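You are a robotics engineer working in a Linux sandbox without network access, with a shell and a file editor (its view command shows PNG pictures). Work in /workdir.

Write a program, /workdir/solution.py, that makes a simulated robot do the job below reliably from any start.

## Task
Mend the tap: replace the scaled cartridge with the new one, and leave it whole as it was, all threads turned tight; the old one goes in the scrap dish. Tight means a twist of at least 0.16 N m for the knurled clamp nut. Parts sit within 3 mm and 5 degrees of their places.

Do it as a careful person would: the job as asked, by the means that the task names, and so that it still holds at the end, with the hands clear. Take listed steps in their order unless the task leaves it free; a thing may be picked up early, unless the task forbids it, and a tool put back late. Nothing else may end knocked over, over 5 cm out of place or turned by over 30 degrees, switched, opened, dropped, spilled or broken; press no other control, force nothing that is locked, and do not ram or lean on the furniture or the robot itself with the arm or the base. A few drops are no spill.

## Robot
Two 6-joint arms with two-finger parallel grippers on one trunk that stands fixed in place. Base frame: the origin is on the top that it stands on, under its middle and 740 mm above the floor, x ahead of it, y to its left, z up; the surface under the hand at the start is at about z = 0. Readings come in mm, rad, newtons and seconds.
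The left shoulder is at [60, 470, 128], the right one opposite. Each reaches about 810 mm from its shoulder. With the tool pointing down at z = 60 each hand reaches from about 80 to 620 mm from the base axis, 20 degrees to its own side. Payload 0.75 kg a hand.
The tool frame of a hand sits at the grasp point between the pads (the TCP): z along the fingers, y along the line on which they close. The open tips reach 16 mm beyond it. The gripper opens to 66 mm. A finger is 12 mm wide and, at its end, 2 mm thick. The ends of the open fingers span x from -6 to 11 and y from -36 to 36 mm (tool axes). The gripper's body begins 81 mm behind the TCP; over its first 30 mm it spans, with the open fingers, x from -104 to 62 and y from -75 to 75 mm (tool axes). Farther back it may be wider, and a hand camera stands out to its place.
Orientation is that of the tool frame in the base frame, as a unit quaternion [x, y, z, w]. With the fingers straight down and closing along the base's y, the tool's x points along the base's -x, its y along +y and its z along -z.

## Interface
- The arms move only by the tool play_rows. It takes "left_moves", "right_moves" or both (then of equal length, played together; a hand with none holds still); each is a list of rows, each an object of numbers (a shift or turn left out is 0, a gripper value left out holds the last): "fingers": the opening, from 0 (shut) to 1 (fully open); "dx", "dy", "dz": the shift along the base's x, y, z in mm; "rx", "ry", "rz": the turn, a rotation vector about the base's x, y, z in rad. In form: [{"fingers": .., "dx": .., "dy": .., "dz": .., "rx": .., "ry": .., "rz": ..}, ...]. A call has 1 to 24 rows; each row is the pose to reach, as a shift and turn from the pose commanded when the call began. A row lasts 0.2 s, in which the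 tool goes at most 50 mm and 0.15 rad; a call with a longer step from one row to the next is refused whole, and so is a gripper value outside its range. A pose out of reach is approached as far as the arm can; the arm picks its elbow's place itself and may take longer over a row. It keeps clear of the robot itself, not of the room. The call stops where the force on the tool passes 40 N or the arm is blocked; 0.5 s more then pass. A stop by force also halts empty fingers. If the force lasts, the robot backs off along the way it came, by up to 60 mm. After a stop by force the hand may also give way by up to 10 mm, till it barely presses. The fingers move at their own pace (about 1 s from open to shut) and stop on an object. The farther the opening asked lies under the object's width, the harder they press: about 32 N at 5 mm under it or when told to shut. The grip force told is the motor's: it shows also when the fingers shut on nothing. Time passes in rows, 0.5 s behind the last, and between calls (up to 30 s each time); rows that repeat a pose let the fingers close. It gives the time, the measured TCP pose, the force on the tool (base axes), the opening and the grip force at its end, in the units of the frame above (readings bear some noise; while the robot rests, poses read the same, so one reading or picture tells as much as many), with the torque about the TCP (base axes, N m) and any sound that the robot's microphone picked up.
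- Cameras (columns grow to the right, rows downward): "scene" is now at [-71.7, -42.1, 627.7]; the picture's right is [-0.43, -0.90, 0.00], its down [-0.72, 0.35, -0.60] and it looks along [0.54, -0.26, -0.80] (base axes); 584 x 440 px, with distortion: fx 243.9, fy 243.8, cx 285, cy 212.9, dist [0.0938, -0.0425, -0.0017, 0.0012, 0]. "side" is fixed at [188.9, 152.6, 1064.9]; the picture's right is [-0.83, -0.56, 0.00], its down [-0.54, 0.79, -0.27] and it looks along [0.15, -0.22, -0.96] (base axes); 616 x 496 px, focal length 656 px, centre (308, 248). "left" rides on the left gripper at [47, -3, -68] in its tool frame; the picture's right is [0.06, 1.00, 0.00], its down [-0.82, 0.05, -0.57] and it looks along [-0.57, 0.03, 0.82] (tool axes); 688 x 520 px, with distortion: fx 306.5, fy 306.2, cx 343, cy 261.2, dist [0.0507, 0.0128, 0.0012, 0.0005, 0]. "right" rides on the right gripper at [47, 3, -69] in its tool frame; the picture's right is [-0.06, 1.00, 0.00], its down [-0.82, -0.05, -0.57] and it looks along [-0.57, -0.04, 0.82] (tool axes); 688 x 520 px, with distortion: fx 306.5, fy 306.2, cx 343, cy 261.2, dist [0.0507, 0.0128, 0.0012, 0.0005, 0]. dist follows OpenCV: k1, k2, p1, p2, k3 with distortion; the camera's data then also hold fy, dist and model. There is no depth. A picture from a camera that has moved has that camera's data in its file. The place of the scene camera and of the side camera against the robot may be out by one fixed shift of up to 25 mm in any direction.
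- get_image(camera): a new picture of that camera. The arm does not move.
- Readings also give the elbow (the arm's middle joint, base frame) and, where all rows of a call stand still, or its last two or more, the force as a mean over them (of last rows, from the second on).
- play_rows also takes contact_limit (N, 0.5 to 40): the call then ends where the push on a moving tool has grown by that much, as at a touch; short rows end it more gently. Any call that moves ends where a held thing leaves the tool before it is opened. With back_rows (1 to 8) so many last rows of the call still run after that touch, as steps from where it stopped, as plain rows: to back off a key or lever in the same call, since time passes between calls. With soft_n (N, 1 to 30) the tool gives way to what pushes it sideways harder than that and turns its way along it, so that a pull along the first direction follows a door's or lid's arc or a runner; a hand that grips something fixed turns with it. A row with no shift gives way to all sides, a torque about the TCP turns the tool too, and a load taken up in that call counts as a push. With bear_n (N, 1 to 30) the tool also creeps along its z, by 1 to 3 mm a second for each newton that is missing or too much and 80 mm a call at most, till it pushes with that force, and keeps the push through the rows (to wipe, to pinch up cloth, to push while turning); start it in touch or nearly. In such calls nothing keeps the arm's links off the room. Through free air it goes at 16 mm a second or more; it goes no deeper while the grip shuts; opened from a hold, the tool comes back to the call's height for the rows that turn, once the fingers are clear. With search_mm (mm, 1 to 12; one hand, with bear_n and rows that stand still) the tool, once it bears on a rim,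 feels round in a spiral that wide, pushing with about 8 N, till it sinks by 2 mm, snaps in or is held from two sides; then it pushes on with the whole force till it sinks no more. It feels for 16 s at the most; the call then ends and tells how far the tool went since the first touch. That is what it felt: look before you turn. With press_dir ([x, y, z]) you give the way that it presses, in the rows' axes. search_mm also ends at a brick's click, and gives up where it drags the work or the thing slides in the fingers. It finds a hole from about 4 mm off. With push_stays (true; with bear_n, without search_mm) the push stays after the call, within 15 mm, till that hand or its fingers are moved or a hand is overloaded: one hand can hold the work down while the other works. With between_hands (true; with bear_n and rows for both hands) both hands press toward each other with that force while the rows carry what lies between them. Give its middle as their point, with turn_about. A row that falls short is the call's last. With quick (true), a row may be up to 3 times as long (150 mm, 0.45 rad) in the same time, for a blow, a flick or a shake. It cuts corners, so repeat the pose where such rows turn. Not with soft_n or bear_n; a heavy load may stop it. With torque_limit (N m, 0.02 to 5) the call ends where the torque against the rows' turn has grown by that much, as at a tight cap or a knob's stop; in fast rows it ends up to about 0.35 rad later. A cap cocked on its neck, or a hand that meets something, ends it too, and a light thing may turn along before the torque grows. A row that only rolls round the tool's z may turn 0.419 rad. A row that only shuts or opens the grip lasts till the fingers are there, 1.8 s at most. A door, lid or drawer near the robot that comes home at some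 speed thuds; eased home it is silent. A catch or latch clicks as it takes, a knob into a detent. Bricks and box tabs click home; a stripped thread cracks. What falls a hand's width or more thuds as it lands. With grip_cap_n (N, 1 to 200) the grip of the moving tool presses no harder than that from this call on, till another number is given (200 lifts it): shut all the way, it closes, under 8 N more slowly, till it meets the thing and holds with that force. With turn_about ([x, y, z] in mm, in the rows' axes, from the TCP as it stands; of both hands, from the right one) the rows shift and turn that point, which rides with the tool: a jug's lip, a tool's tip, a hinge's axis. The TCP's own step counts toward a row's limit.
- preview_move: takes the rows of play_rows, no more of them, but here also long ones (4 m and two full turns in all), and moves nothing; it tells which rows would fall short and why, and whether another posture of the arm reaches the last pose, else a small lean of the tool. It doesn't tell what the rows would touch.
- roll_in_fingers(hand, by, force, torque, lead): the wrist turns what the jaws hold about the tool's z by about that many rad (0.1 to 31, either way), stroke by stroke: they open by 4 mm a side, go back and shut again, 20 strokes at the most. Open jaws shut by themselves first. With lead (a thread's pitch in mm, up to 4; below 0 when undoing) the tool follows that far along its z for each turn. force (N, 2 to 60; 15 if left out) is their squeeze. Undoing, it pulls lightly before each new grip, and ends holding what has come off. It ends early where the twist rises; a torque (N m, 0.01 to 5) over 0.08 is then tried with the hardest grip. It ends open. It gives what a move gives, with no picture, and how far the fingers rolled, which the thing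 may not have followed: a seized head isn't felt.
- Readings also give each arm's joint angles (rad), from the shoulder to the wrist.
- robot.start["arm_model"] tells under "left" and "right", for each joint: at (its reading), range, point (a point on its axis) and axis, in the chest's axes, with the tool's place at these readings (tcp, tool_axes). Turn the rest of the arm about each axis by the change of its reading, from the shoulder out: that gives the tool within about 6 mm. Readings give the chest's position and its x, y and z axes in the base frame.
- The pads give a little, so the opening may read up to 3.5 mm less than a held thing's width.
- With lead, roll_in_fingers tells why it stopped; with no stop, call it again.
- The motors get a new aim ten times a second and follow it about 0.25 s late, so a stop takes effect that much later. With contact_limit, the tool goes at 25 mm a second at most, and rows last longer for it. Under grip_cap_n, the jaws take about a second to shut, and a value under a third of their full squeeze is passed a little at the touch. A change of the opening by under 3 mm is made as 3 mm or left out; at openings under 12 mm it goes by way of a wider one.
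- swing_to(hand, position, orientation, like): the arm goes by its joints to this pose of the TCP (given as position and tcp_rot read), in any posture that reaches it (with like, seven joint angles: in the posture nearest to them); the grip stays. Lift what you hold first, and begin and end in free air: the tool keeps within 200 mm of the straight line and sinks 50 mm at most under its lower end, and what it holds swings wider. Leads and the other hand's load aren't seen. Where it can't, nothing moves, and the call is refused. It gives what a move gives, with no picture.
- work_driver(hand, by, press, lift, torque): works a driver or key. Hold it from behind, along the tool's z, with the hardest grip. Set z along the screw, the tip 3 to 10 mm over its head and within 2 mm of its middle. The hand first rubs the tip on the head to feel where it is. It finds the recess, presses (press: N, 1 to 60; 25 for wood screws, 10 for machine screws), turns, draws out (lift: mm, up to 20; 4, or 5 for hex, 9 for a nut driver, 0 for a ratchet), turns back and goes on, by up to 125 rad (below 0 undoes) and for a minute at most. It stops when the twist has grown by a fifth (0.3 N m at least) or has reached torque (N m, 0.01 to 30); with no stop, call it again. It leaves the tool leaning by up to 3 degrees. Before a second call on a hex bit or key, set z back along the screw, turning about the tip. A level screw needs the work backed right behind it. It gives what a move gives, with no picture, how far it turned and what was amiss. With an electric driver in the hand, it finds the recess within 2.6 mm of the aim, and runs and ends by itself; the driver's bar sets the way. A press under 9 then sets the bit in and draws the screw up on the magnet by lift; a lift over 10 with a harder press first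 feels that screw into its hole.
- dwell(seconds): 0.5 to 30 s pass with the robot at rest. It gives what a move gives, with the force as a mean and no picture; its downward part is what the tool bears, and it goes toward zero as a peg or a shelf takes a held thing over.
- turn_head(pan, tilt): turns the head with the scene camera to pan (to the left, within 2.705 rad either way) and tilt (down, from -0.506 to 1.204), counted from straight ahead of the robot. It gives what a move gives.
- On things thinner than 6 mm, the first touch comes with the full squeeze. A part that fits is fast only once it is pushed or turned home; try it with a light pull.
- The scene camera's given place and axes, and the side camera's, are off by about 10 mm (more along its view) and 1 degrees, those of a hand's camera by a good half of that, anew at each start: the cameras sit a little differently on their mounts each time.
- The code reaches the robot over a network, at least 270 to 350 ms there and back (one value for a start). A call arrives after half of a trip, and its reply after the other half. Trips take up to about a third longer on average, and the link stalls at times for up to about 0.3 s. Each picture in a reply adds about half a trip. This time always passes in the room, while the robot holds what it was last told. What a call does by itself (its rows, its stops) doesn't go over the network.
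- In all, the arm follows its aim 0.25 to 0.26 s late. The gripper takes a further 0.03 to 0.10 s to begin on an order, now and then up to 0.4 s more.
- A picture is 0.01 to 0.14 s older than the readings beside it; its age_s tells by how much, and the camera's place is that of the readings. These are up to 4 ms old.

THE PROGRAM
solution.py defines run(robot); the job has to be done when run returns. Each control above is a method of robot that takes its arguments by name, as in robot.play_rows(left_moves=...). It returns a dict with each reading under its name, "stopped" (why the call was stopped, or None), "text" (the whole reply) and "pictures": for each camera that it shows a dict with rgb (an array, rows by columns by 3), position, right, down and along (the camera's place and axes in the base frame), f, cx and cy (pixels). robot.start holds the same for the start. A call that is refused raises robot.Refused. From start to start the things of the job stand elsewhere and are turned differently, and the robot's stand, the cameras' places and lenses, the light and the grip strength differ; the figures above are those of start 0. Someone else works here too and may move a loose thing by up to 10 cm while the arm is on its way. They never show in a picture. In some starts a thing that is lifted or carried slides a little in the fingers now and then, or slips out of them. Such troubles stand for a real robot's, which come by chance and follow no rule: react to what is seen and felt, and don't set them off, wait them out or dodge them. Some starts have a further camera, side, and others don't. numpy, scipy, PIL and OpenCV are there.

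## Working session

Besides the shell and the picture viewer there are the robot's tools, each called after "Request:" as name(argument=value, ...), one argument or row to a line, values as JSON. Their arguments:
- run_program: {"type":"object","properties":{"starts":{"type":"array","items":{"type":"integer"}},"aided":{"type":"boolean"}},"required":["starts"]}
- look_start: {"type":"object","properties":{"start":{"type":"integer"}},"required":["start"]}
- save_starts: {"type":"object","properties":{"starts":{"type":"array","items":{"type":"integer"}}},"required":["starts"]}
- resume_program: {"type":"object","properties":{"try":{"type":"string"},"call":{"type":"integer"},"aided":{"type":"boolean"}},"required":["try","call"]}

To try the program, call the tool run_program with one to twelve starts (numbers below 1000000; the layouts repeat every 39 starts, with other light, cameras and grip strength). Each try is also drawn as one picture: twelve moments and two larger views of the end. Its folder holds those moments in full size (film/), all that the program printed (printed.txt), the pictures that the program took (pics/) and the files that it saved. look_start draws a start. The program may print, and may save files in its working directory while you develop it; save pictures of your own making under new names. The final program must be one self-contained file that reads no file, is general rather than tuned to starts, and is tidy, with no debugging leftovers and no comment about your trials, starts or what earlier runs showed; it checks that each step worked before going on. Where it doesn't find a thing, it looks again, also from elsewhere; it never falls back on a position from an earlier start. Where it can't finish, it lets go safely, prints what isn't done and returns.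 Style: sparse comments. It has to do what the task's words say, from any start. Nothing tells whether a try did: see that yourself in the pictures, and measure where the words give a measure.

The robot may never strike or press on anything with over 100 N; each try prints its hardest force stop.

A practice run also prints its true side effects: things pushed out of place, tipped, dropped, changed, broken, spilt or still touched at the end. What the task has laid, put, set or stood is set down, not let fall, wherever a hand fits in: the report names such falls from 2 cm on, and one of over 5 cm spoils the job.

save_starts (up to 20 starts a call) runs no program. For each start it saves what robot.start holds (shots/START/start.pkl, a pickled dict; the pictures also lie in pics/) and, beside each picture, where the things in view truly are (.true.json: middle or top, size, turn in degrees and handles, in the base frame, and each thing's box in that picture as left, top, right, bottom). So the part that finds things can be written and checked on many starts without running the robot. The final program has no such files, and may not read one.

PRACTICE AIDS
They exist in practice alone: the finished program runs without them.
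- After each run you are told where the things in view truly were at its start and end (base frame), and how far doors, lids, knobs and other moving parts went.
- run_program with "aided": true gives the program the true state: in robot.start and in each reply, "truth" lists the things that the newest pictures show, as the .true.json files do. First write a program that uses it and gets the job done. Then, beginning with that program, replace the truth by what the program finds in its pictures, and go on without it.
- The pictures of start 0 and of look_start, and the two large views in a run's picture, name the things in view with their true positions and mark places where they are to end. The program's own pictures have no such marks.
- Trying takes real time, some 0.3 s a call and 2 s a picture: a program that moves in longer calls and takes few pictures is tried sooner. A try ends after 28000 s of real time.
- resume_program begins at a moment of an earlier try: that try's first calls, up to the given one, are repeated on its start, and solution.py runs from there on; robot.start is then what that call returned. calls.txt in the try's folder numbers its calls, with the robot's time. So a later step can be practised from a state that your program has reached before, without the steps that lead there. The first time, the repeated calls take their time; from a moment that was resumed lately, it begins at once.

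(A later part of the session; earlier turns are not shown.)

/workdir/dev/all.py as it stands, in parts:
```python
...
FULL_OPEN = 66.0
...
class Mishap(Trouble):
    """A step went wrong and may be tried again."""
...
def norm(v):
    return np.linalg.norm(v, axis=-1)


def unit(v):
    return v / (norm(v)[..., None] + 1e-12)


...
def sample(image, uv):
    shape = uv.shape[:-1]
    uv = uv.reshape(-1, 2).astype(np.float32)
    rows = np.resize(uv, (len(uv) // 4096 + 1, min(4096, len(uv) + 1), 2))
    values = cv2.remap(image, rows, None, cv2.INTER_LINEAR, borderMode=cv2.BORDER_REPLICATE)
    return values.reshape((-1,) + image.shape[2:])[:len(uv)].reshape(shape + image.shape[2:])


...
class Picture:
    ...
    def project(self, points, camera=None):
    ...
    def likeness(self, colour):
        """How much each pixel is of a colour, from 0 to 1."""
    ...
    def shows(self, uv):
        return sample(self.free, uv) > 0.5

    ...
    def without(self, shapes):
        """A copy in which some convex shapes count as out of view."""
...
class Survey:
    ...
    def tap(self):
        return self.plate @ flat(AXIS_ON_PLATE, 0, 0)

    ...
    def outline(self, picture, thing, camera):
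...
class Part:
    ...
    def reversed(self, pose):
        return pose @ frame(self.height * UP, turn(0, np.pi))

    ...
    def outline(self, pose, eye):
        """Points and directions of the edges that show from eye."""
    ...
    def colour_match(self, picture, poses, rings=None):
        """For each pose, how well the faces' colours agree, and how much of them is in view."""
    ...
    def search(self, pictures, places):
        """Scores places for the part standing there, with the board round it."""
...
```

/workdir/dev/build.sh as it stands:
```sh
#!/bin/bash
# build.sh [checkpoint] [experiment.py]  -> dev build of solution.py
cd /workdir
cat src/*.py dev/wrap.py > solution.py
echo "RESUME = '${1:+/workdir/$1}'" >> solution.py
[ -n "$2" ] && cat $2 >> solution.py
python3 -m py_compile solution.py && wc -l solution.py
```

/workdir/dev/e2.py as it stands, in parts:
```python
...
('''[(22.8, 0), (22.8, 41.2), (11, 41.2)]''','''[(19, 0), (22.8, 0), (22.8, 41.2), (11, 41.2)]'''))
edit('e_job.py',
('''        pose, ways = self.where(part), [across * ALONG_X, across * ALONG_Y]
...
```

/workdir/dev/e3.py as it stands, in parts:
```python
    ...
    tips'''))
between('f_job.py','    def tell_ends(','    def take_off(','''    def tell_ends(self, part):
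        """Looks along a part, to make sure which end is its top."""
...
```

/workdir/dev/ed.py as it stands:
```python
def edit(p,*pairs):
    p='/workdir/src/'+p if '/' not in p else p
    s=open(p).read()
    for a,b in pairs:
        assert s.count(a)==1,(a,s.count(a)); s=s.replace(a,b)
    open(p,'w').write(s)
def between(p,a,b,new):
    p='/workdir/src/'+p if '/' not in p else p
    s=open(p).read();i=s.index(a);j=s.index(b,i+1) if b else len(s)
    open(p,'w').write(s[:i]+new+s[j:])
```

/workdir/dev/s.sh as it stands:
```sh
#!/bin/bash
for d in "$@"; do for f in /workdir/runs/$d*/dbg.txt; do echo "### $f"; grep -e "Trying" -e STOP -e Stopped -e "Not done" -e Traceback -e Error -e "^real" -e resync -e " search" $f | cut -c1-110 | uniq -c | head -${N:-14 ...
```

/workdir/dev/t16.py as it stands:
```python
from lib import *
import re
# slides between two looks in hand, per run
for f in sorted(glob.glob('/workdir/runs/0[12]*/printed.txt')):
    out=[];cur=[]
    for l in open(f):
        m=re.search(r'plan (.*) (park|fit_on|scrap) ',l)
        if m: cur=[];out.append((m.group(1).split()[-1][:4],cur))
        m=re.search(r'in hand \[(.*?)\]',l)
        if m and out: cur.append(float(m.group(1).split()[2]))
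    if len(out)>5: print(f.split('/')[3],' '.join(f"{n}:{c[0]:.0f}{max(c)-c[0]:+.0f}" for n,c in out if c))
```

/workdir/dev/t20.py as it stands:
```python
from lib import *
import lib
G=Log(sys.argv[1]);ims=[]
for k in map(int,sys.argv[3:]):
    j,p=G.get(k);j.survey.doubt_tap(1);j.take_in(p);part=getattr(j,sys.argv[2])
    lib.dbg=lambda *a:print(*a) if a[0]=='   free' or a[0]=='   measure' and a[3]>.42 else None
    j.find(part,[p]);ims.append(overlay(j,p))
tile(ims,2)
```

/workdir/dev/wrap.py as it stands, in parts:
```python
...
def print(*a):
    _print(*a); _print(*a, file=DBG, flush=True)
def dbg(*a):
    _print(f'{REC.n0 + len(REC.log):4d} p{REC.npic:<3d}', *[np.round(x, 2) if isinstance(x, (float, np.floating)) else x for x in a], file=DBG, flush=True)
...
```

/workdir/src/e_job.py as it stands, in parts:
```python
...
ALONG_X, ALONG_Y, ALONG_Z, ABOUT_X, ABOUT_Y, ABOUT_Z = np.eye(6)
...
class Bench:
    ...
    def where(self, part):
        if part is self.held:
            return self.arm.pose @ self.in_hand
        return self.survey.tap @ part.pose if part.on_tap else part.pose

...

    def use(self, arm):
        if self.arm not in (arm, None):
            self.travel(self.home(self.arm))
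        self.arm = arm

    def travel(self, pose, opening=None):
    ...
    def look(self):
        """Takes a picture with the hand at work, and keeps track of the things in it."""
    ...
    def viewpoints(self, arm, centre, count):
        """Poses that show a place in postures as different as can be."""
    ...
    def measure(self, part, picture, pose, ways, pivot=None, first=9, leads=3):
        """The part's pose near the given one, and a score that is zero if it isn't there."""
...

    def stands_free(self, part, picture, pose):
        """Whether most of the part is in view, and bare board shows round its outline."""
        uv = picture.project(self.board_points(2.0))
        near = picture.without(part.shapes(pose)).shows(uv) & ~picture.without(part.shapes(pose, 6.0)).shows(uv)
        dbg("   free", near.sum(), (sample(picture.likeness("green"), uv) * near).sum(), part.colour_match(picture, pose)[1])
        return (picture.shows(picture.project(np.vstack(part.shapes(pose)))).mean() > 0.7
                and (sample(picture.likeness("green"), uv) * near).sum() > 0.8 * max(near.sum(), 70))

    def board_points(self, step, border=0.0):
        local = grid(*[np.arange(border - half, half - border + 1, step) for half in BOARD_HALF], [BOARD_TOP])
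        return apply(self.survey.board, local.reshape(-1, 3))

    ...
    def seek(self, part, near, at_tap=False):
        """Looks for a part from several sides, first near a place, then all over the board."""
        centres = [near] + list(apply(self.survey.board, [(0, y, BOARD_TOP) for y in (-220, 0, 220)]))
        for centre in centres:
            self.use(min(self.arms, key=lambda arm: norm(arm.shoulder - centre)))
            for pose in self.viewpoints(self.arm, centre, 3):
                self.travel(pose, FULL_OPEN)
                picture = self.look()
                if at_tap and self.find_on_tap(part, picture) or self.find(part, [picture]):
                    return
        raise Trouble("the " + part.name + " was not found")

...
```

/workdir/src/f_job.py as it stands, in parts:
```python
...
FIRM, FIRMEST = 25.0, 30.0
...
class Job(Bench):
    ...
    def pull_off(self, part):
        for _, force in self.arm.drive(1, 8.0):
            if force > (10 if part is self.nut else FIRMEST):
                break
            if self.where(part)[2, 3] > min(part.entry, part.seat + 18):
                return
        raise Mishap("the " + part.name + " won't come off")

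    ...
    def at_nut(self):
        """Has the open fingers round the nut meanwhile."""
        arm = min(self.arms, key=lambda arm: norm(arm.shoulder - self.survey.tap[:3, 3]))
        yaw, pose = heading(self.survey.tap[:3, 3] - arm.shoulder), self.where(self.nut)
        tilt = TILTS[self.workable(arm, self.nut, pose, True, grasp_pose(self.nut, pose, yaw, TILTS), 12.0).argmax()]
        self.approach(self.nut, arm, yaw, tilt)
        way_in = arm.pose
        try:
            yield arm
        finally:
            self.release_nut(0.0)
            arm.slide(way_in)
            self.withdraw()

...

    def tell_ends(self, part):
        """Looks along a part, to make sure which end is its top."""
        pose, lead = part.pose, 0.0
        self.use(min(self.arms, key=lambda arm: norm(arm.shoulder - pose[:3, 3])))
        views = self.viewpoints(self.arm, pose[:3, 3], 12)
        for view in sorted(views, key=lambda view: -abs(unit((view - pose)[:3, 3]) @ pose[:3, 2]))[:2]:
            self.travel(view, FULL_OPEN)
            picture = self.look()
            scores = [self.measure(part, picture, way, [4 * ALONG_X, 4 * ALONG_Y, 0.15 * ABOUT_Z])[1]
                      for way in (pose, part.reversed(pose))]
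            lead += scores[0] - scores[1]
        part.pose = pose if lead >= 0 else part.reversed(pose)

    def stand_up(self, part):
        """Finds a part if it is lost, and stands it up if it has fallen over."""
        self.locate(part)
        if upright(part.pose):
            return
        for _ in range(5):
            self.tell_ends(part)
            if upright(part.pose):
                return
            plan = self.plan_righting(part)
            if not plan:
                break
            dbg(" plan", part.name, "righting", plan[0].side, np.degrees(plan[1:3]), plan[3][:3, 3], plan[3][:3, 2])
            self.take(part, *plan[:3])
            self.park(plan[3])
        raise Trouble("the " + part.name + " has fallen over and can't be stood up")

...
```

```bash
cd /workdir; dev/s.sh 029; python3 - <<'E'
import re
L=open('/workdir/runs/029_start111/dbg.txt').read().split('\n')
i=[k for k,l in enumerate(L) if "won't come off" in l][0]
print('\n'.join(l[:170] for l in L[i-18:i+40] if 'settle' not in l))
E
sed -i 's/printed.txt/dbg.txt/' dev/t16.py; sed -i "s#0\[12\]\*#0[2-9]*#" dev/t16.py; cd dev; python3 t16.py | tail -1; cat o1.txt | cut -c1-150
```

```text
### /workdir/runs/029_start111/dbg.txt
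      1    6 p2      search 71 100 [338.15  -7.02] -65.36 [-0.02 -0.   -0.    0.03 -0.    0.02]
      1    8 p3      search 84 100 [337.34  -7.86] -64.92 [ 0.2   0.08  0.   -0.11 -0.04 -0.22]
      1   24 p10     search 68 71 [354.69 -44.37] 115.14 [-0.03 -0.02  0.02  0.08 -0.02 -0.  ]
      1   26 p11     search 76 77 [355.62 -43.74] 115.26 [-0.15  0.4   0.03 -0.1  -0.13 -0.04]
      1   83 p27     resync [ -0.05 -21.62  -4.54  -1.85  -5.1    3.62]
      1  202 p48     resync [ -0.71 -20.25  -4.35   1.86  -5.89  -0.11]
      1  226 p50     STOP stopped in row 3 (right hand): the force on the tool passed its limit at 40 N (the readings 
      1 Trying again: the old cartridge won't come off
      1  227 p50     resync [ -2.41 -25.01  -4.25   2.5   -1.27   0.91]
      1  324 p68     resync [  1.72 -41.87   8.06  -1.2  -11.39   4.54]
      1  431 p84     search 9 26 [357.85 -42.49] 115.69 [0.26 0.38 0.28 0.28 0.15 0.09]
      1  431 p84     search 9 26 [357.85 -42.56] 115.68 [0.26 0.38 0.28 0.28 0.15 0.09]
      1 real 1716 cpu 50 calls 560 pics 100 t 993
 212 p50     grip 28.3 33.3
 213 p50        drive lag 2.61 res 12.62 went 1.39 miss [0.79 0.9 ] z 141.04 F [ -7.3 -11.1 -17.2] 28.3 poppop
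 214 p50        drive lag 10.54 res 4.91 went 0.06 miss [0.8  0.78] z 141.11 F [-11.5 -16.5 -10.9] 28.3 poppop
 215 p50        drive lag 17.57 res 5.31 went -0.03 miss [0.71 0.79] z 141.08 F [ -7.4 -12.7 -10.2] 28.3 poppop
 216 p50        drive lag 24.66 res 8.41 went -0.09 miss [0.72 0.71] z 140.99 F [ -8.3 -11.1 -13.1] 28.3 poppop
 217 p50        drive lag 28.13 res 12.93 went 3.53 miss [-0.01  0.08] z 144.52 F [  4.9   8.5 -12.8] 28.3 poppop
 218 p50        drive lag 31.6 res 16.62 went 0.03 miss [-0.14 -0.03] z 144.55 F [ -2.4  -3.3 -19.3] 28.3 poppop
 219 p50        drive lag 35.21 res 17.2 went -0.1 miss [-0.2  -0.11] z 144.44 F [  5.1   6.3 -17.4] 28.3 poppop
 220 p50        drive lag 38.73 res 13.81 went -0.02 miss [-0.52 -0.05] z 144.42 F [  7.2  13.3 -12.6] 28.3 poppop
 221 p50        drive lag 44.11 res 22.63 went 1.62 miss [-1.78  0.08] z 146.04 F [  3.    4.1 -23.4] 28.3 poppop
 222 p50        drive lag 43.11 res 17.51 went 4.5 miss [-2.66 -0.41] z 150.54 F [  9.2  14.4 -15.8] 28.3 poppop
 223 p50        drive lag 46.61 res 20.61 went 0.0 miss [-2.75 -0.4 ] z 150.54 F [ 11.1  17.  -18.2] 28.3 poppop
 224 p50        drive lag 48.48 res 20.92 went 1.63 miss [-3.25 -0.32] z 152.17 F [ 13.2  19.5 -17.8] 28.3 poppop
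 225 p50        drive lag 50.6 res 21.08 went 1.38 miss [-3.05 -0.27] z 153.55 F [ 17.2  24.9 -16.5] 28.3 poppop
 226 p50     STOP stopped in row 3 (right hand): the force on the tool passed its limit at 40 N (the readings are from after the stop); the commanded pose is now the meas
 226 p50        drive lag inf res -4.39 went 14.56 miss [-1.58 -2.52] z 168.12 F [1.4 1.8 2.9] 28.3 poppop
Trying again: the old cartridge won't come off
 227 p50     resync [ -2.41 -25.01  -4.25   2.5   -1.27   0.91]
 230 p51     look 42 43 [356.66 -42.71] 115.9 [-0.11 -0.33 -0.1   0.32  0.12  0.46]
 230 p51     measure old cartridge outline 0.56 colour 0.99 [-0.32  0.8  -0.65] tilt [-0.4  -0.21] spin 0.0 at [477.84 -97.93  93.13]
 230 p51     measure old cartridge outline 0.56 colour 0.99 [0.1  0.86 0.67] tilt [-0.49 -1.49] spin 0.0 at [477.94 -97.06  93.8 ]
 230 p51     measure old cartridge outline 0.56 colour 0.99 [0.   0.1  0.25] tilt [-0.42 -0.48] spin 0.0 at [477.85 -97.83  93.38]
 230 p51     in hand [ 1.6   0.39 42.33] [-0.1  -0.61] width 28.3
 234 p51        drive lag 0.16 res -1.35 went 2.84 miss [-0.76 -0.78] z 51.15 F [-4.2 -3.   0.1] 28.3 poppop
 235 p51        drive lag 1.96 res 7.14 went 1.2 miss [-0.08  0.25] z 49.95 F [10.9  9.8 10.7] 28.3 poppop
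 236 p51        drive lag 4.92 res 9.18 went 0.04 miss [-0.15  0.11] z 49.91 F [ 9.2  9.6 12.6] 28.3 poppop
 236 p51     down at [476.44 -98.     7.56]
 240 p52     look 22 22 [356.54 -42.43] 115.93 [-0.17  0.14  0.13  0.01  0.05  0.21]
 240 p52     measure old cartridge outline 0.57 colour 0.94 [ 0.54 -0.49  0.  ] tilt [0. 0.] spin 0.0 at [476.98 -98.49   8.  ]
 240 p52  == 6 put the old cartridge in the scrap dish t 455 real 750
 240 p52   plan old cartridge scrap right [71.7  0. ] [ 270. -227.   12.]
 242 p53     look 23 23 [356.86 -42.52] 116.0 [-0.37  0.36  0.32  0.11  0.18  0.66]
 242 p53     measure old cartridge outline 0.59 colour 0.98 [ 0.   -0.15  0.  ] tilt [0. 0.] spin 0.0 at [476.98 -98.64   8.  ]
 245 p54     look 13 13 [356.65 -42.09] 115.95 [-0.53 -0.01 -0.05  0.13 -0.12  0.4 ]
 245 p54     measure old cartridge outline 0.5 colour 1.0 [-0.09  0.17  0.  ] tilt [0. 0.] spin 0.0 at [476.89 -98.47   8.  ]
 247 p54     grip 28.5 33.1
 249 p55     look 27 27 [357.06 -42.32] 115.94 [-0.14  0.21  0.21  0.12  0.15  0.42]
 249 p55     measure old cartridge outline 0.58 colour 1.0 [ 0.39  0.46 -0.61] tilt [-0.37  0.06] spin 0.0 at [478.76 -99.49  88.2 ]
 249 p55     measure old cartridge outline 0.59 colour 1.0 [0.22 0.68 0.85] tilt [-0.83 -1.33] spin 0.0 at [478.98 -98.81  89.04]
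 249 p55     measure old cartridge outline 0.59 colour 1.0 [0.23 0.7  0.74] tilt [-0.82 -1.28] spin 0.0 at [479.   -98.78  88.94]
 249 p55     in hand [ 1.57 -0.23 38.95] [0.4  0.22] width 28.5
 251 p56     look 39 41 [357.13 -42.1 ] 115.36 [-0.31  0.74 -0.26 -0.83 -0.45 -0.06]
 251 p56     measure old cartridge outline 0.53 colour 0.98 [-0.08 -0.08  0.1 ] tilt [-0.36 -0.38] spin 0.0 at [ 272.57 -224.65   96.58]
 251 p56     measure old cartridge outline 0.53 colour 0.98 [0.03 0.08 0.27] tilt [-0.46 -0.68] spin 0.0 at [ 272.59 -224.57   96.85]
 251 p56     measure old cartridge outline 0.53 colour 0.98 [0.03 0.08 0.21] tilt [-0.45 -0.65] spin 0.0 at [ 272.59 -224.57   96.78]
 251 p56     in hand [ 1.67 -0.18 38.84] [0.4  0.22] width 28.5
029_start111 leve:20+0 shro:46+0 ring:22+0 nut:33+0 coll:21+0 cart:42+0 cart:39+0 cart:42+0 coll:22+0 nut:33+0 ring:19+1 shro:48+0 leve:22+0
20 MISS new ca 362
22 MISS lever 169
25 MISS new ca 383
39 MISS lever 342
46 MISS lever 346
49 MISS lever 339; ok thrust 304
53 MISS old ca 165
62 MISS lever 343
63 MISS lever 331
70 MISS lever 338; ok shroud 342
71 MISS lever 343
77 MISS lever 340
89 MISS lever 173
90 MISS lever 98
94 MISS old ca 365
563.5255467891693
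19 MISS new ca 316
20 MISS new ca 333
22 MISS lever 168
25 MISS lever 321; MISS new ca 350
41 MISS lever 312; MISS new ca 343
42 MISS limite 217
43 MISS limite 204; ok clamp  167
49 MISS lever 290; ok new ca 322
51 MISS new ca 304
54 MISS lever 194; ok old ca 165
56 MISS lever 212
58 MISS old ca 164
63 MISS lever 188; ok new ca 165
67 MISS lever 279
68 MISS lever 302
78 MISS limite 205
90 MISS limite 95
91 FALSE limiter ring 86 [204.64 150.19] 1 [0.73, 0.0]
103 MISS lever 173
104 MISS lever 98
543.01642537117
28 MISS lever 322
29 MISS lever 299
30 MISS lever 325
40 MISS lever 269
41 MISS lever 328; ok limite 372
45 MISS lever 281
48 FALSE clamp nut 30 [304.3  114.14] 0 [0.52, 0.76]; ok thrust 177
53 MISS old ca 176
81 MISS lever 328
84 FALSE lever 157 [ 501.89 -177.51] 1 [0.43, 0.0]; ok shroud 132
90 MISS lever 109
516.097198009491
```

```bash
cd /workdir; cat > dev/t21.py <<'E'
import re,glob,sys,os
for d in sorted(sum([glob.glob(f'/workdir/runs/{p}*') for p in sys.argv[2:]],[])):
    f=d+'/dbg.txt' if os.path.exists(d+'/dbg.txt') else d+'/printed.txt'
    L=open(f).read().split('\n');i=[k for k,l in enumerate(L) if 'plan '+sys.argv[1] in l]
    if not i: continue
    out=[];z0=None
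    for l in L[i[0]:]:
        if 'in hand' in l: break
        m=re.search(r'res (\S+) went (\S+) miss \[(.*?)\] z (\S+) F \[(.*?)\]',l)
        if m:
            z=float(m[4]);z0=z0 or z-float(m[2]);F=[float(x) for x in m[5].split()];ms=[float(x) for x in m[3].split()]
            out.append(f"{z-z0:.0f}:{float(m[1]):.0f}/{(F[0]**2+F[1]**2)**.5:.0f}/{(ms[0]**2+ms[1]**2)**.5:.0f}")
    print(d.split('/')[3],re.search(r'\[(.*?)\]',L[i[0]])[1].split()[1],' '.join(out))
E
echo "rise:force/lateral/miss"; python3 dev/t21.py "old cart" 02; python3 dev/t21.py "lever" 02
```

```text
rise:force/lateral/miss
020_start2 12. 
020_start6 0. 
022_start2 12. 0:-4/20/0 0:2/22/0 3:7/17/1 3:6/12/1 11:7/22/0 13:8/20/1 20:3/4/3
023_start39 0. -0:13/6/0 1:17/10/1 3:11/7/1 6:18/9/1 7:18/1/1 7:18/1/1 8:18/3/0 12:18/3/1 37:3/3/4
023_start42 0. -0:-1/16/0 0:6/20/0 -0:4/5/0 -0:1/15/0 2:16/10/0 2:11/12/0 2:18/2/0 3:20/3/0 4:19/6/1 9:16/5/2 9:19/12/2 46:3/2/4
023_start67 8. 0:-5/12/0 0:2/18/0 0:6/21/0 0:8/16/0 3:16/17/0 4:12/3/0 6:14/2/1 11:15/10/1 12:16/6/1 13:16/1/1 39:3/2/5
025_start44 12. 6:6/1/1 8:4/21/1 8:2/10/0 10:6/10/1 11:2/1/1 19:2/2/3
025_start59 0. 0:8/2/0 2:12/1/1 2:13/9/1 9:12/4/0 24:3/8/2
025_start78 0. 2:8/5/1 8:11/7/1 12:4/2/0 14:8/5/0 19:3/3/2
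027_start103 4. 0:-2/2/0 0:0/7/0 3:11/18/1 4:8/5/0 8:10/5/0 9:11/9/0 22:3/6/4
027_start111 0. 1:15/17/2 2:14/14/2 2:11/27/2 3:12/24/1 5:17/20/0 7:14/9/1 9:17/15/2 12:15/8/2 13:15/3/2 31:3/2/4
027_start112 0. 1:11/4/1 4:14/1/1 6:14/2/1 6:13/4/1 13:12/4/0 27:5/1/3
027_start47 0. 0:12/6/0 2:12/1/2 2:12/1/1 4:18/7/1 4:15/7/1 4:18/2/1 5:17/7/0 5:20/6/0 6:23/7/0 8:24/5/2 13:21/10/3 48:4/0/5
027_start62 0. 1:10/6/1 6:9/1/1 11:7/4/0 14:8/2/0 19:4/2/1
029_start111 0. 1:13/13/1 1:5/20/1 1:5/15/1 1:8/14/1 5:13/10/0 5:17/4/0 5:17/8/0 5:14/15/1 6:23/5/2 11:18/17/3 11:21/20/3 13:21/24/3 14:21/30/3 28:-4/2/3
020_start2 0. 
020_start6 0. 
021_start6 0. 
022_start2 0. 
023_start39 0. 0:-2/13/0 0:6/15/0 0:9/9/0 0:14/14/0 0:16/5/0 22:4/2/4
023_start42 4. 0:-2/20/0 0:6/19/0 0:7/18/0 0:10/14/0 18:-0/15/4
023_start67 12. 0:1/19/0 0:6/21/0 0:7/16/0 0:6/13/0 0:11/9/0 25:2/4/5
025_start44 8. -0:-1/21/0 0:-0/9/0 0:2/7/0 0:15/17/0 1:7/5/0 1:18/12/0 1:11/9/1 33:-0/17/9
025_start59 4. 0:-1/22/0 0:4/26/0 0:12/30/0 0:5/10/0 0:9/7/0 2:16/2/1 2:11/24/2 35:4/1/4
025_start78 0. 0:-1/13/0 0:6/16/0 0:6/6/0 0:14/11/0 15:3/4/3
026_start59 4. 
027_start103 8. -0:-1/19/0 0:-1/4/0 0:4/1/0 0:14/27/0 14:5/5/4
027_start111 0. -0:0/19/0 0:8/24/1 0:0/1/1 0:4/8/1 18:2/11/2
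027_start112 0. 0:15/9/0 6:4/0/0 12:5/2/1
027_start47 0. -0:-1/15/0 0:4/16/0 0:10/16/0 12:4/4/2
027_start62 0. 0:-1/14/0 0:3/7/0 0:8/3/0 10:5/2/1 20:4/5/1
029_start111 0. 0:-5/7/0 0:8/24/0 0:9/15/0 12:4/2/2
```

```bash
cd /workdir/dev; sed -i "s/a\[3\]>.42/a[3]>.3/" t20.py; python3 t20.py 027_start103 lever 22 39 62 89 | cut -c1-150;  cp m.png m1.png; python3 t20.py 027_start112 lever 40 84 | cut -c1-150; python3 -c "
import cv2,numpy as np
cv2.imwrite('m.png',cv2.resize(np.vstack([cv2.imread('m1.png'),cv2.imread('m.png')]),None,fx=.75,fy=.75,interpolation=cv2.INTER_AREA))"
```

```text
   measure lever outline 0.5648416398881791 colour 1.0 [ 2.34 -2.17  0.  ] tilt [0. 0.] spin 0.047413094926144574 at [397.2  161.87   8.  ]
   free 356 356.0 1.0
   measure lever outline 0.5602691491329309 colour 1.0 [2.16 3.92 0.  ] tilt [0. 0.] spin -0.07500619559263108 at [397.28 160.39   8.  ]
   free 436 436.0 1.0
   measure lever outline 0.33452218770980835 colour 1.0000000298023224 [11.03 -5.12  0.  ] tilt [0. 0.] spin 0.0 at [525.16  49.7    8.  ]
   measure lever outline 0.3546321145450368 colour 1.0000000216744163 [ 5.7  -5.93  0.  ] tilt [0. 0.] spin 0.0 at [517.9  -98.85   8.  ]
   measure lever outline 0.5705849749897801 colour 1.0 [0.52 3.32 0.  ] tilt [0. 0.] spin -0.42829269467389247 at [397.12 160.32   8.  ]
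   free 209 209.0 1.0
   measure lever outline 0.32880116254779657 colour 0.8681226457868303 [-4.44 -6.4   0.  ] tilt [0. 0.] spin 0.0 at [374.6  168.61   8.  ]
   measure lever outline 0.5627994743828301 colour 1.0 [ 2.29 -2.51  0.  ] tilt [0. 0.] spin -0.07982636470079013 at [397.01 161.56   8.  ]
   free 343 343.0 1.0
   measure lever outline 0.6079367877791413 colour 0.8759698271751404 [ 3.57 -0.66  0.  ] tilt [0. 0.] spin -0.7175153390061655 at [418.52 -44.59   8.
   free 380 379.8656 1.0
   measure lever outline 0.3014117750635655 colour 0.5939997285604477 [ 2.59 12.22  0.  ] tilt [0. 0.] spin 0.0 at [414.54  -5.71   8.  ]
   measure lever outline 0.3086516406812166 colour 0.6 [5.63 0.76 0.  ] tilt [0. 0.] spin 0.0 at [422.44   2.65   8.  ]
   measure lever outline 0.5076459273799774 colour 0.8486371636390686 [  3.35 -12.66   0.  ] tilt [0. 0.] spin 0.0 at [ 501.89 -177.51    8.  ]
   free 337 336.2735 0.5
```

View /workdir/dev/m.png

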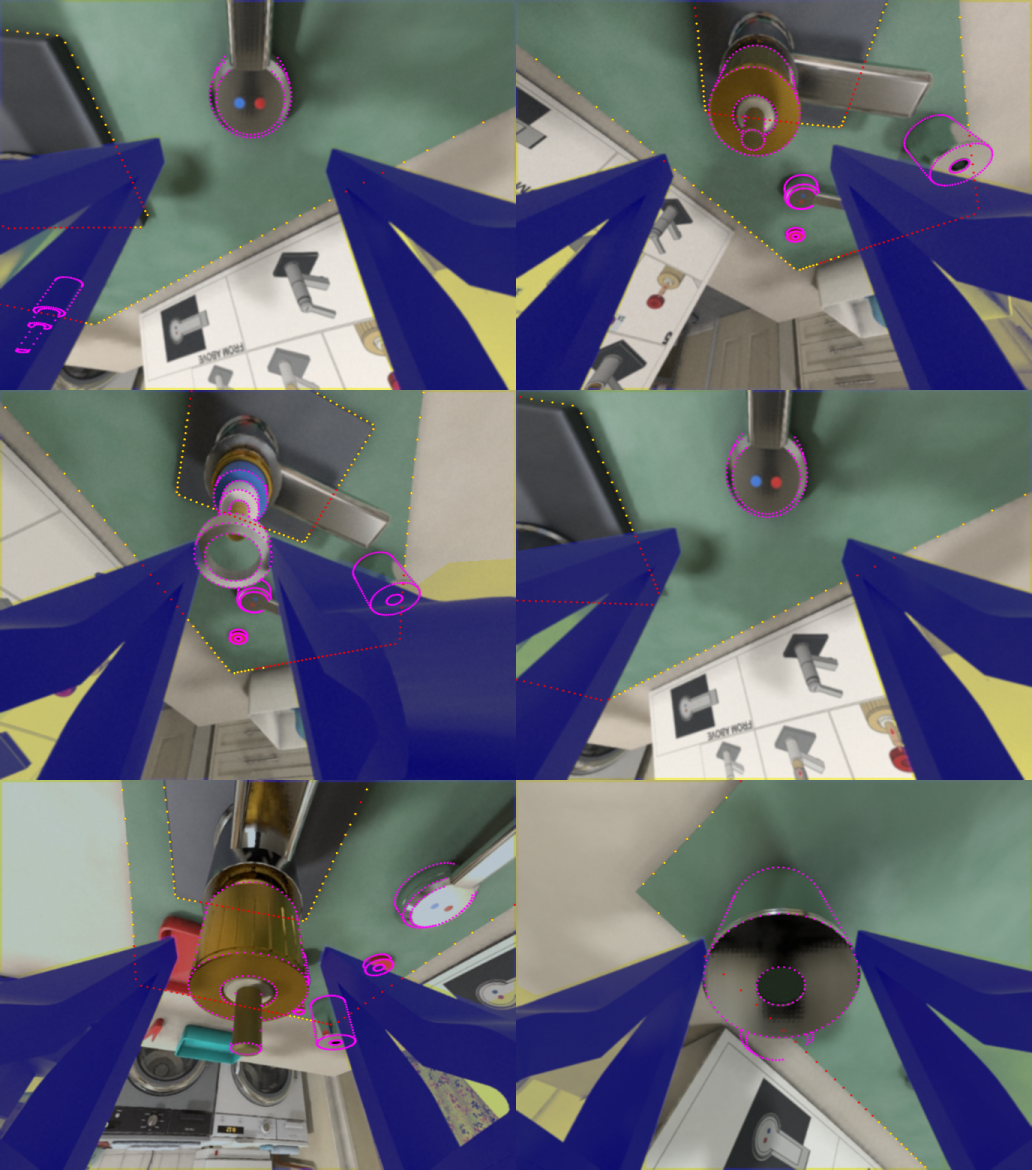

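```bash
cd /workdir/dev; python3 - <<'E'
from ed import *
between('e_job.py','    def stands_free(','    def board_points(','''    def stands_free(self, part, picture, pose):
        """Whether most of the part is in view, and bare board shows round its outline."""
        uv, shapes = picture.project(self.board_points(2.0)), part.shapes(pose)
        near = picture.without(shapes).shows(uv) & ~picture.without(part.shapes(pose, 6.0)).shows(uv)
        shown = min(part.colour_match(picture, pose)[1], picture.shows(picture.project(shapes[0])).mean())
        dbg("   free", near.sum(), (sample(picture.likeness("green"), uv) * near).sum(), shown)
        return shown > 0.7 and (sample(picture.likeness("green"), uv) * near).sum() > 0.8 * max(near.sum(), 70)

''')
between('f_job.py','    def tell_ends(','    def stand_up(','''    def tell_ends(self, part):
        """Looks along a part, to make sure which end is its top."""
        pose, scores = part.pose, np.zeros(2)
        ways = [pose, part.reversed(pose)]
        self.use(self.nearest_arm(pose[:3, 3]))
        views = self.viewpoints(self.arm, pose[:3, 3], 12)
        for view in sorted(views, key=lambda view: -abs(unit((view - pose)[:3, 3]) @ pose[:3, 2]))[:2]:
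            self.travel(view, FULL_OPEN)
            picture = self.look()
            scores += [self.measure(part, picture, way, [4 * ALONG_X, 4 * ALONG_Y, 0.15 * ABOUT_Z])[1] for way in ways]
        part.pose, part.lost = ways[scores.argmax()], not scores.any()
        if part.lost:
            raise Mishap("the " + part.name + " isn't where it should be")

''')
edit('e_job.py',('self.use(min(self.arms, key=lambda arm: norm(arm.shoulder - centre)))','self.use(self.nearest_arm(centre))'),
('''    def use(self''','''    def nearest_arm(self, place):
        return min(self.arms, key=lambda arm: norm(arm.shoulder - place))

    def use(self'''))
edit('f_job.py',('arm = min(self.arms, key=lambda arm: norm(arm.shoulder - self.survey.tap[:3, 3]))','arm = self.nearest_arm(self.survey.tap[:3, 3])'),
('''            if force > (10 if part is self.nut else FIRMEST):
                break
            if self.where(part)[2, 3] > min(part.entry, part.seat + 18):
                return
''','''            if self.where(part)[2, 3] > min(part.entry, part.seat + 18) and force > 10 + 0:
                return
'''))
E
grep -n "def pull_off" -A10 ../src/f_job.py; python3 t21.py "clamp nut" 02 | cut -c1-120;  python3 t21.py "shroud" 02 | cut -c1-120
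```

```text
154:    def pull_off(self, part):
155-        for _, force in self.arm.drive(1, 8.0):
156-            if self.where(part)[2, 3] > min(part.entry, part.seat + 18) and force > 10 + 0:
157-                return
158-        raise Mishap("the " + part.name + " won't come off")
159-
160-    def holding_at(self, pose):
161-        return pose @ np.linalg.inv(self.in_hand)
162-
163-    def hover(self, pose, across, height):
164-        """Brings the held part to a pose in free air."""
020_start2 0. 
020_start6 0. 
022_start2 0. 
023_start39 0. 4:4/1/0 9:4/3/0
023_start42 4. 0:4/1/1 5:5/1/0 10:1/13/2
023_start67 12. 1:1/1/0 12:4/1/1
025_start44 8. 3:4/1/1 11:4/1/1
025_start59 0. 5:4/1/1 10:6/2/0
025_start78 0. 4:5/3/0 10:4/3/1
026_start59 0. 
027_start103 8. 0:2/9/0 6:5/1/0 9:5/2/1
027_start111 0. 1:-4/14/0 6:1/13/0 11:2/15/0 5:3/1/1 12:1/16/1
027_start112 16. 1:6/1/1 5:5/1/1 11:2/9/0
027_start47 0. 2:4/1/0 8:6/1/1
027_start62 0. 3:4/2/1 8:6/0/2
028_start103 17.19 
029_start111 0. 1:-6/14/0 10:1/13/1
020_start2 0. 
020_start6 0. 
022_start2 0. 
023_start39 4. 0:7/3/0 7:3/6/1 10:4/2/1 15:3/1/1 22:5/3/1
023_start42 8. 3:3/5/1 12:3/3/1 20:-1/17/0
023_start67 12. 4:3/2/1 6:1/9/1 8:2/6/1 13:2/11/1 17:2/12/1 18:1/7/0
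025_start44 8. 0:8/3/0 8:4/1/1 9:1/7/1 18:0/15/1
025_start59 0. 7:4/8/1 18:3/6/1 26:1/15/1
025_start78 4. 4:1/6/1 7:4/3/1 13:2/12/1 20:4/1/1
026_start59 0. 
027_start103 12. 4:1/11/1 9:4/1/1 15:5/2/1 20:1/16/1
027_start111 0. 3:4/3/0 10:1/13/1 16:2/10/1 21:0/12/1
027_start112 0. 0:7/1/0 6:5/1/0 10:5/1/1 13:5/3/1 18:4/1/0 21:5/2/1
027_start47 0. 0:9/5/0 7:5/1/1 10:5/0/0 13:5/1/1 16:4/2/0 19:5/0/0
027_start62 0. 5:5/2/0 14:3/1/0 21:4/1/1
028_start103 0. 
029_start111 0. 0:4/7/0 7:5/1/0 10:2/9/1 15:2/13/0 21:1/11/1
```

```bash
cd /workdir/dev; python3 - <<'E'
from ed import *
edit('f_job.py',('''            if self.where(part)[2, 3] > min(part.entry, part.seat + 18) and force > 10 + 0:
                return
''','''            if self.where(part)[2, 3] > min(part.entry, part.seat + 18):
                return
            if force > (10 if part is self.nut else FIRMEST):
                break
'''))
E
python3 t12.py 1 8 25 | cut -c1-100; python3 t20.py 027_start112 lever 40 84 | cut -c1-150; ./build.sh
```

```text
1 top 328 room 8.2 (take off the lever) rows 923 []
8 top 349 room 9.3 (put the old cartridge in the scrap dish) rows 927 []
25 top 352 room 9.7 (take off the thrust collar) rows 791 []
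   measure lever outline 0.6079367877791413 colour 0.8759698271751404 [ 3.57 -0.66  0.  ] tilt [0. 0.] spin -0.7175153390061655 at [418.52 -44.59   8.
   free 380 379.8656 1.0
   measure lever outline 0.5076459273799774 colour 0.8486371636390686 [  3.35 -12.66   0.  ] tilt [0. 0.] spin 0.0 at [ 501.89 -177.51    8.  ]
   free 337 336.2735 0.25
1808 solution.py
```

Request:
run_program(
  starts=[145,122,150,137,151,127],
)

```text
start 145: the program ran to its end; ended at 987 s after 550 calls; force stops 0; side effects: none; picture: runs/030_start145/film.png
truly, at the start (base frame, mm): mixer tap body middle [408.0, 56.0, 62.0], turned -113.0 degrees; new cartridge middle [413.0, -173.0, 45.0], turned -108.0 degrees; chrome shroud middle [395.0, 26.0, 129.0], turned -113.0 degrees; tap lever middle [409.0, 59.0, 179.0], turned -113.0 degrees; scrap dish top [283.0, -217.0, 12.0], turned -90.0 degrees; scrap dish middle [283.0, -217.0, 19.0], turned -90.0 degrees; green work board middle [361.0, 33.0, 4.0], turned -90.0 degrees; leaflet middle [640.0, 63.0, 133.0], turned -90.0 degrees; peg middle [225.0, -450.0, 8.0], turned -100.0 degrees
truly, at the end (base frame, mm): mixer tap body middle [399.0, 56.0, 62.0], turned -118.0 degrees; new cartridge middle [384.0, 28.0, 135.0], turned -112.0 degrees; chrome shroud middle [384.0, 27.0, 129.0], turned -118.0 degrees; tap lever middle [401.0, 59.0, 179.0], turned -118.0 degrees; scaled cartridge middle [284.0, -217.0, 49.0], turned -114.0 degrees; scrap dish top [283.0, -217.0, 12.0], turned -90.0 degrees; blue pyjama top middle [360.0, 542.0, 36.0], its own corners (two of the hem, then the upper outer ends) [[355.0, 621.0, 5.0], [364.0, 549.0, 5.0], [261.0, 492.0, 5.0], [436.0, 596.0, 5.0]], the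 middle of its top edge [338.0, 458.0, 9.0], 20% lying open; washing tub middle [350.0, 545.0, 42.0], turned 180.0 degrees; peg tray middle [340.0, -460.0, 15.0], turned -90.0 degrees; peg middle [225.0, -450.0, 8.0], turned -100.0 degrees; scrap dish middle [283.0, -217.0, 19.0], turned -90.0 degrees
Trying again: the limiter ring isn't where it should be
real 1669 cpu 59 calls 550 pics 107 t 987

start 122: the program ran to its end; ended at 1011 s after 556 calls; force stops 1, the hardest at 40 N; side effects: none; picture: runs/030_start122/film.png
truly, at the start (base frame, mm): mixer tap body middle [374.0, 44.0, 62.0], turned -111.0 degrees; new cartridge middle [451.0, -149.0, 45.0], turned -53.0 degrees; chrome shroud middle [363.0, 14.0, 129.0], turned -111.0 degrees; tap lever middle [376.0, 48.0, 179.0], turned -111.0 degrees; scrap dish top [272.0, -179.0, 12.0], turned -89.0 degrees; scrap dish middle [272.0, -179.0, 19.0], turned -89.0 degrees; green work board middle [350.0, 72.0, 4.0], turned -89.0 degrees; leaflet middle [635.0, 97.0, 133.0], turned -89.0 degrees; peg tray middle [340.0, -460.0, 15.0], turned -90.0 degrees; peg middle [225.0, -450.0, 8.0], turned -100.0 degrees
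truly, at the end (base frame, mm): mixer tap body middle [361.0, 41.0, 62.0], turned -120.0 degrees; new cartridge middle [344.0, 13.0, 135.0], turned -62.0 degrees; chrome shroud middle [344.0, 13.0, 129.0], turned -120.0 degrees; tap lever middle [362.0, 44.0, 179.0], turned -120.0 degrees; scaled cartridge middle [274.0, -174.0, 49.0], turned -116.0 degrees; scrap dish top [272.0, -178.0, 12.0], turned -90.0 degrees; blue pyjama top middle [360.0, 542.0, 36.0], its own corners (two of the hem, then the upper outer ends) [[355.0, 621.0, 5.0], [364.0, 549.0, 5.0], [261.0, 492.0, 5.0], [436.0, 596.0, 5.0]], the middle of its top edge [338.0, 458.0, 9.0], 20% lying open; washing tub middle [350.0, 545.0, 42.0], turned 180.0 degrees; peg tray middle [340.0, -460.0, 15.0], turned -90.0 degrees; peg middle [225.0, -450.0, 8.0], turned -100.0 degrees; scrap dish middle [272.0, -178.0, 19.0], turned -90.0 degrees
Trying again: the lever won't come off
Trying again: the lever isn't in its place
real 1717 cpu 56 calls 556 pics 102 t 1011

start 150: the program ran to its end; ended at 779 s after 425 calls; force stops 10, the hardest at 48 N; side effects: none; picture: runs/030_start150/film.png
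truly, at the start (base frame, mm): mixer tap body middle [337.0, -14.0, 62.0], turned -65.0 degrees; new cartridge middle [444.0, -160.0, 45.0], turned -152.0 degrees; chrome shroud middle [351.0, -44.0, 129.0], turned -65.0 degrees; tap lever middle [336.0, -11.0, 179.0], turned -65.0 degrees; scrap dish top [267.0, -228.0, 12.0], turned -90.0 degrees; scrap dish middle [267.0, -228.0, 19.0], turned -90.0 degrees; blue pyjama top middle [360.0, 542.0, 36.0], its own corners (two of the hem, then the upper outer ends) [[355.0, 621.0, 5.0], [364.0, 549.0, 5.0], [261.0, 492.0, 5.0], [436.0, 596.0, 5.0]], the middle of its top edge [338.0, 458.0, 9.0], 20% lying open; washing tub middle [350.0, 545.0, 42.0], turned 180.0 degrees; peg middle [225.0, -450.0, 8.0], turned -100.0 degrees; green work board middle [345.0, 23.0, 4.0], turned -90.0 degrees; peg tray middle [340.0, -460.0, 15.0], turned -90.0 degrees
truly, at the end (base frame, mm): mixer tap body middle [338.0, -14.0, 62.0], turned -65.0 degrees; new cartridge middle [351.0, -44.0, 135.0], turned -152.0 degrees; thrust collar middle [494.0, -157.0, 12.0], turned -149.0 degrees; heat limiter ring middle [220.0, 80.0, 12.0], turned -73.0 degrees; knurled clamp nut middle [374.0, -172.0, 29.0], turned 139.0 degrees; chrome shroud middle [420.0, -276.0, 39.0], turned -65.0 degrees; tap lever middle [206.0, -66.0, 27.0], turned -64.0 degrees; scaled cartridge middle [269.0, -226.0, 49.0], turned -66.0 degrees; scrap dish top [268.0, -227.0, 12.0], turned -90.0 degrees; blue pyjama top middle [360.0, 542.0, 36.0], its own corners (two of the hem, then the upper outer ends) [[355.0, 621.0, 5.0], [364.0, 549.0, 5.0], [261.0, 492.0, 5.0], [436.0, 596.0, 5.0]], the middle of its top edge [338.0, 458.0, 9.0], 20% lying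 open; peg tray middle [340.0, -460.0, 15.0], turned -90.0 degrees; washing tub middle [350.0, 545.0, 42.0], turned 180.0 degrees; peg middle [225.0, -450.0, 8.0], turned -100.0 degrees; scrap dish middle [268.0, -227.0, 19.0], turned -90.0 degrees
Trying again: the thrust collar isn't where it should be
Trying again: the thrust collar has slid in the fingers
Trying again: the right arm stopped: stopped in row 2 (right hand): the force on the tool passed its limit at 45 N (the readings are from after the stop); the commanded pose is now the measured one
Trying again: the right arm stopped: stopped in row 3 (right hand): the force on the tool passed its limit at 40 N (the readings are from after the stop); the commanded pose is now the measured one
Trying again: the right arm stopped: stopped in row 2 (right hand): the force on the tool passed its limit at 43 N (the readings are from after the stop); the commanded pose is now the measured one
Trying again: the right arm stopped: stopped in row 2 (right hand): the force on the tool passed its limit at 47 N (the readings are from after the stop); the commanded pose is now the measured one
Trying again: the right arm stopped: stopped in row 3 (right hand): the force on the tool passed its limit at 45 N (the readings are from after the stop); the commanded pose is now the measured one
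Trying again: the right arm stopped: stopped in row 2 (right hand): the force on the tool passed its limit at 47 N (the readings are from after the stop); the commanded pose is now the measured one
Trying again: the right arm stopped: stopped in row 2 (right hand): the force on the tool passed its limit at 48 N (the readings are from after the stop); the commanded pose is now the measured one
Trying again: the right arm stopped: stopped in row 3 (right hand): the force on the tool passed its limit at 44 N (the readings are from after the stop); the commanded pose is now the measured one
Stopped: it failed too often
Not done: fit the thrust collar; fit the clamp nut; fit the limiter ring; fit the shroud; fit the lever
Trying again: the right arm stopped: stopped in row 2 (right hand): the force on the tool passed its limit at 47 N (the readings are from after the stop); the commanded pose is now the measured one
Trying again: the right arm stopped: stopped in row 3 (right hand): the force on the tool passed its limit at 44 N (the readings are from after the stop); the commanded pose is now the measured one
Trying again: the right arm stopped: stopped in row 6 (right hand): the held thing left the tool; the commanded pose is now the measured one
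real 1500 cpu 46 calls 425 pics 79 t 779

start 137: the program ran to its end; ended at 942 s after 504 calls; force stops 0; side effects: none; picture: runs/030_start137/film.png
truly, at the start (base frame, mm): mixer tap body middle [286.0, 10.0, 62.0], turned -109.0 degrees; new cartridge middle [358.0, -165.0, 45.0], turned -143.0 degrees; chrome shroud middle [275.0, -20.0, 129.0], turned -109.0 degrees; tap lever middle [287.0, 13.0, 179.0], turned -109.0 degrees; scrap dish top [253.0, -189.0, 12.0], turned -92.0 degrees; scrap dish middle [253.0, -189.0, 19.0], turned -92.0 degrees; green work board middle [341.0, 58.0, 4.0], turned -92.0 degrees; peg tray middle [340.0, -460.0, 15.0], turned -90.0 degrees; leaflet middle [637.0, 54.0, 133.0], turned -89.0 degrees; peg middle [225.0, -450.0, 8.0], turned -100.0 degrees
truly, at the end (base frame, mm): mixer tap body middle [285.0, 9.0, 62.0], turned -110.0 degrees; new cartridge middle [274.0, -22.0, 135.0], turned -146.0 degrees; chrome shroud middle [274.0, -21.0, 129.0], turned -109.0 degrees; tap lever middle [287.0, 12.0, 179.0], turned -110.0 degrees; scaled cartridge middle [254.0, -188.0, 49.0], turned -109.0 degrees; scrap dish top [253.0, -189.0, 12.0], turned -92.0 degrees; blue pyjama top middle [360.0, 542.0, 36.0], its own corners (two of the hem, then the upper outer ends) [[355.0, 621.0, 5.0], [364.0, 549.0, 5.0], [261.0, 492.0, 5.0], [436.0, 596.0, 5.0]], the middle of its top edge [338.0, 458.0, 9.0], 20% lying open; washing tub middle [350.0, 545.0, 42.0], turned 180.0 degrees; peg tray middle [340.0, -460.0, 15.0], turned -90.0 degrees; peg middle [225.0, -450.0, 8.0], turned -100.0 degrees; scrap dish middle [253.0, -189.0, 19.0], turned -92.0 degrees
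real 1541 cpu 52 calls 504 pics 94 t 942

start 151: the program ran to its end; ended at 887 s after 483 calls; force stops 0; side effects: none; picture: runs/030_start151/film.png
truly, at the start (base frame, mm): mixer tap body middle [257.0, -35.0, 62.0], turned -77.0 degrees; new cartridge middle [361.0, -170.0, 45.0], turned 91.0 degrees; chrome shroud middle [264.0, -67.0, 129.0], turned -77.0 degrees; tap lever middle [256.0, -32.0, 179.0], turned -77.0 degrees; scrap dish top [267.0, -214.0, 12.0], turned -87.0 degrees; blue pyjama top middle [360.0, 542.0, 36.0], its own corners (two of the hem, then the upper outer ends) [[355.0, 621.0, 5.0], [364.0, 549.0, 5.0], [261.0, 492.0, 5.0], [436.0, 596.0, 5.0]], the middle of its top edge [338.0, 458.0, 9.0], 20% lying open; scrap dish middle [267.0, -214.0, 19.0], turned -87.0 degrees; washing tub middle [350.0, 545.0, 42.0], turned 180.0 degrees; peg tray middle [340.0, -460.0, 15.0], turned -90.0 degrees; peg middle [225.0, -450.0, 8.0], turned -100.0 degrees; green work board middle [333.0, 40.0, 4.0], turned -87.0 degrees
truly, at the end (base frame, mm): mixer tap body middle [257.0, -36.0, 62.0], turned -78.0 degrees; new cartridge middle [264.0, -68.0, 135.0], turned 91.0 degrees; thrust collar middle [263.0, -67.0, 138.0], turned -112.0 degrees; heat limiter ring middle [263.0, -68.0, 153.0], turned -78.0 degrees; knurled clamp nut middle [264.0, -68.0, 125.0], turned 118.0 degrees; chrome shroud middle [264.0, -68.0, 129.0], turned -83.0 degrees; tap lever middle [256.0, -33.0, 179.0], turned -77.0 degrees; scaled cartridge middle [267.0, -215.0, 49.0], turned -82.0 degrees; scrap dish top [267.0, -214.0, 12.0], turned -87.0 degrees; blue pyjama top middle [360.0, 542.0, 36.0], its own corners (two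 of the hem, then the upper outer ends) [[355.0, 621.0, 5.0], [364.0, 549.0, 5.0], [261.0, 492.0, 5.0], [436.0, 596.0, 5.0]], the middle of its top edge [338.0, 458.0, 9.0], 20% lying open; washing tub middle [350.0, 545.0, 42.0], turned 180.0 degrees; peg tray middle [340.0, -460.0, 15.0], turned -90.0 degrees; peg middle [225.0, -450.0, 8.0], turned -100.0 degrees; scrap dish middle [267.0, -214.0, 19.0], turned -87.0 degrees
real 1508 cpu 52 calls 483 pics 94 t 886

start 127: the program ran to its end; ended at 978 s after 543 calls; force stops 0; side effects: none; picture: runs/030_start127/film.png
truly, at the start (base frame, mm): mixer tap body middle [363.0, 155.0, 62.0], turned -124.0 degrees; new cartridge middle [391.0, -141.0, 45.0], turned -80.0 degrees; chrome shroud middle [344.0, 128.0, 129.0], turned -124.0 degrees; tap lever middle [364.0, 157.0, 179.0], turned -124.0 degrees; scrap dish top [268.0, -185.0, 12.0], turned -90.0 degrees; peg tray middle [340.0, -460.0, 15.0], turned -90.0 degrees; peg middle [225.0, -450.0, 8.0], turned -100.0 degrees; green work board middle [348.0, 65.0, 4.0], turned -90.0 degrees; scrap dish middle [268.0, -185.0, 19.0], turned -90.0 degrees; blue pyjama top middle [359.0, 542.0, 36.0], its own corners (two of the hem, then the upper outer ends) [[354.0, 621.0, 5.0], [364.0, 549.0, 5.0], [261.0, 493.0, 5.0], [436.0, 597.0, 5.0]], the middle of its top edge [338.0, 458.0, 9.0], 20% lying open; washing tub middle [350.0, 545.0, 42.0], turned 180.0 degrees
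truly, at the end (base frame, mm): mixer tap body middle [362.0, 155.0, 62.0], turned -125.0 degrees; new cartridge middle [343.0, 128.0, 135.0], turned -80.0 degrees; chrome shroud middle [344.0, 128.0, 129.0], turned -125.0 degrees; tap lever middle [363.0, 158.0, 179.0], turned -124.0 degrees; scaled cartridge middle [271.0, -184.0, 49.0], turned -124.0 degrees; scrap dish top [269.0, -185.0, 12.0], turned -90.0 degrees; blue pyjama top middle [359.0, 542.0, 36.0], its own corners (two of the hem, then the upper outer ends) [[354.0, 621.0, 5.0], [364.0, 549.0, 5.0], [261.0, 493.0, 5.0], [436.0, 597.0, 5.0]], the middle of its top edge [338.0, 458.0, 9.0], 20% lying open; washing tub middle [350.0, 545.0, 42.0], turned 180.0 degrees; peg tray middle [340.0, -460.0, 15.0], turned -90.0 degrees; peg middle [225.0, -450.0, 8.0], turned -100.0 degrees; scrap dish middle [269.0, -185.0, 19.0], turned -90.0 degrees
Trying again: the limiter ring isn't where it should be
real 1603 cpu 62 calls 543 pics 108 t 978
```

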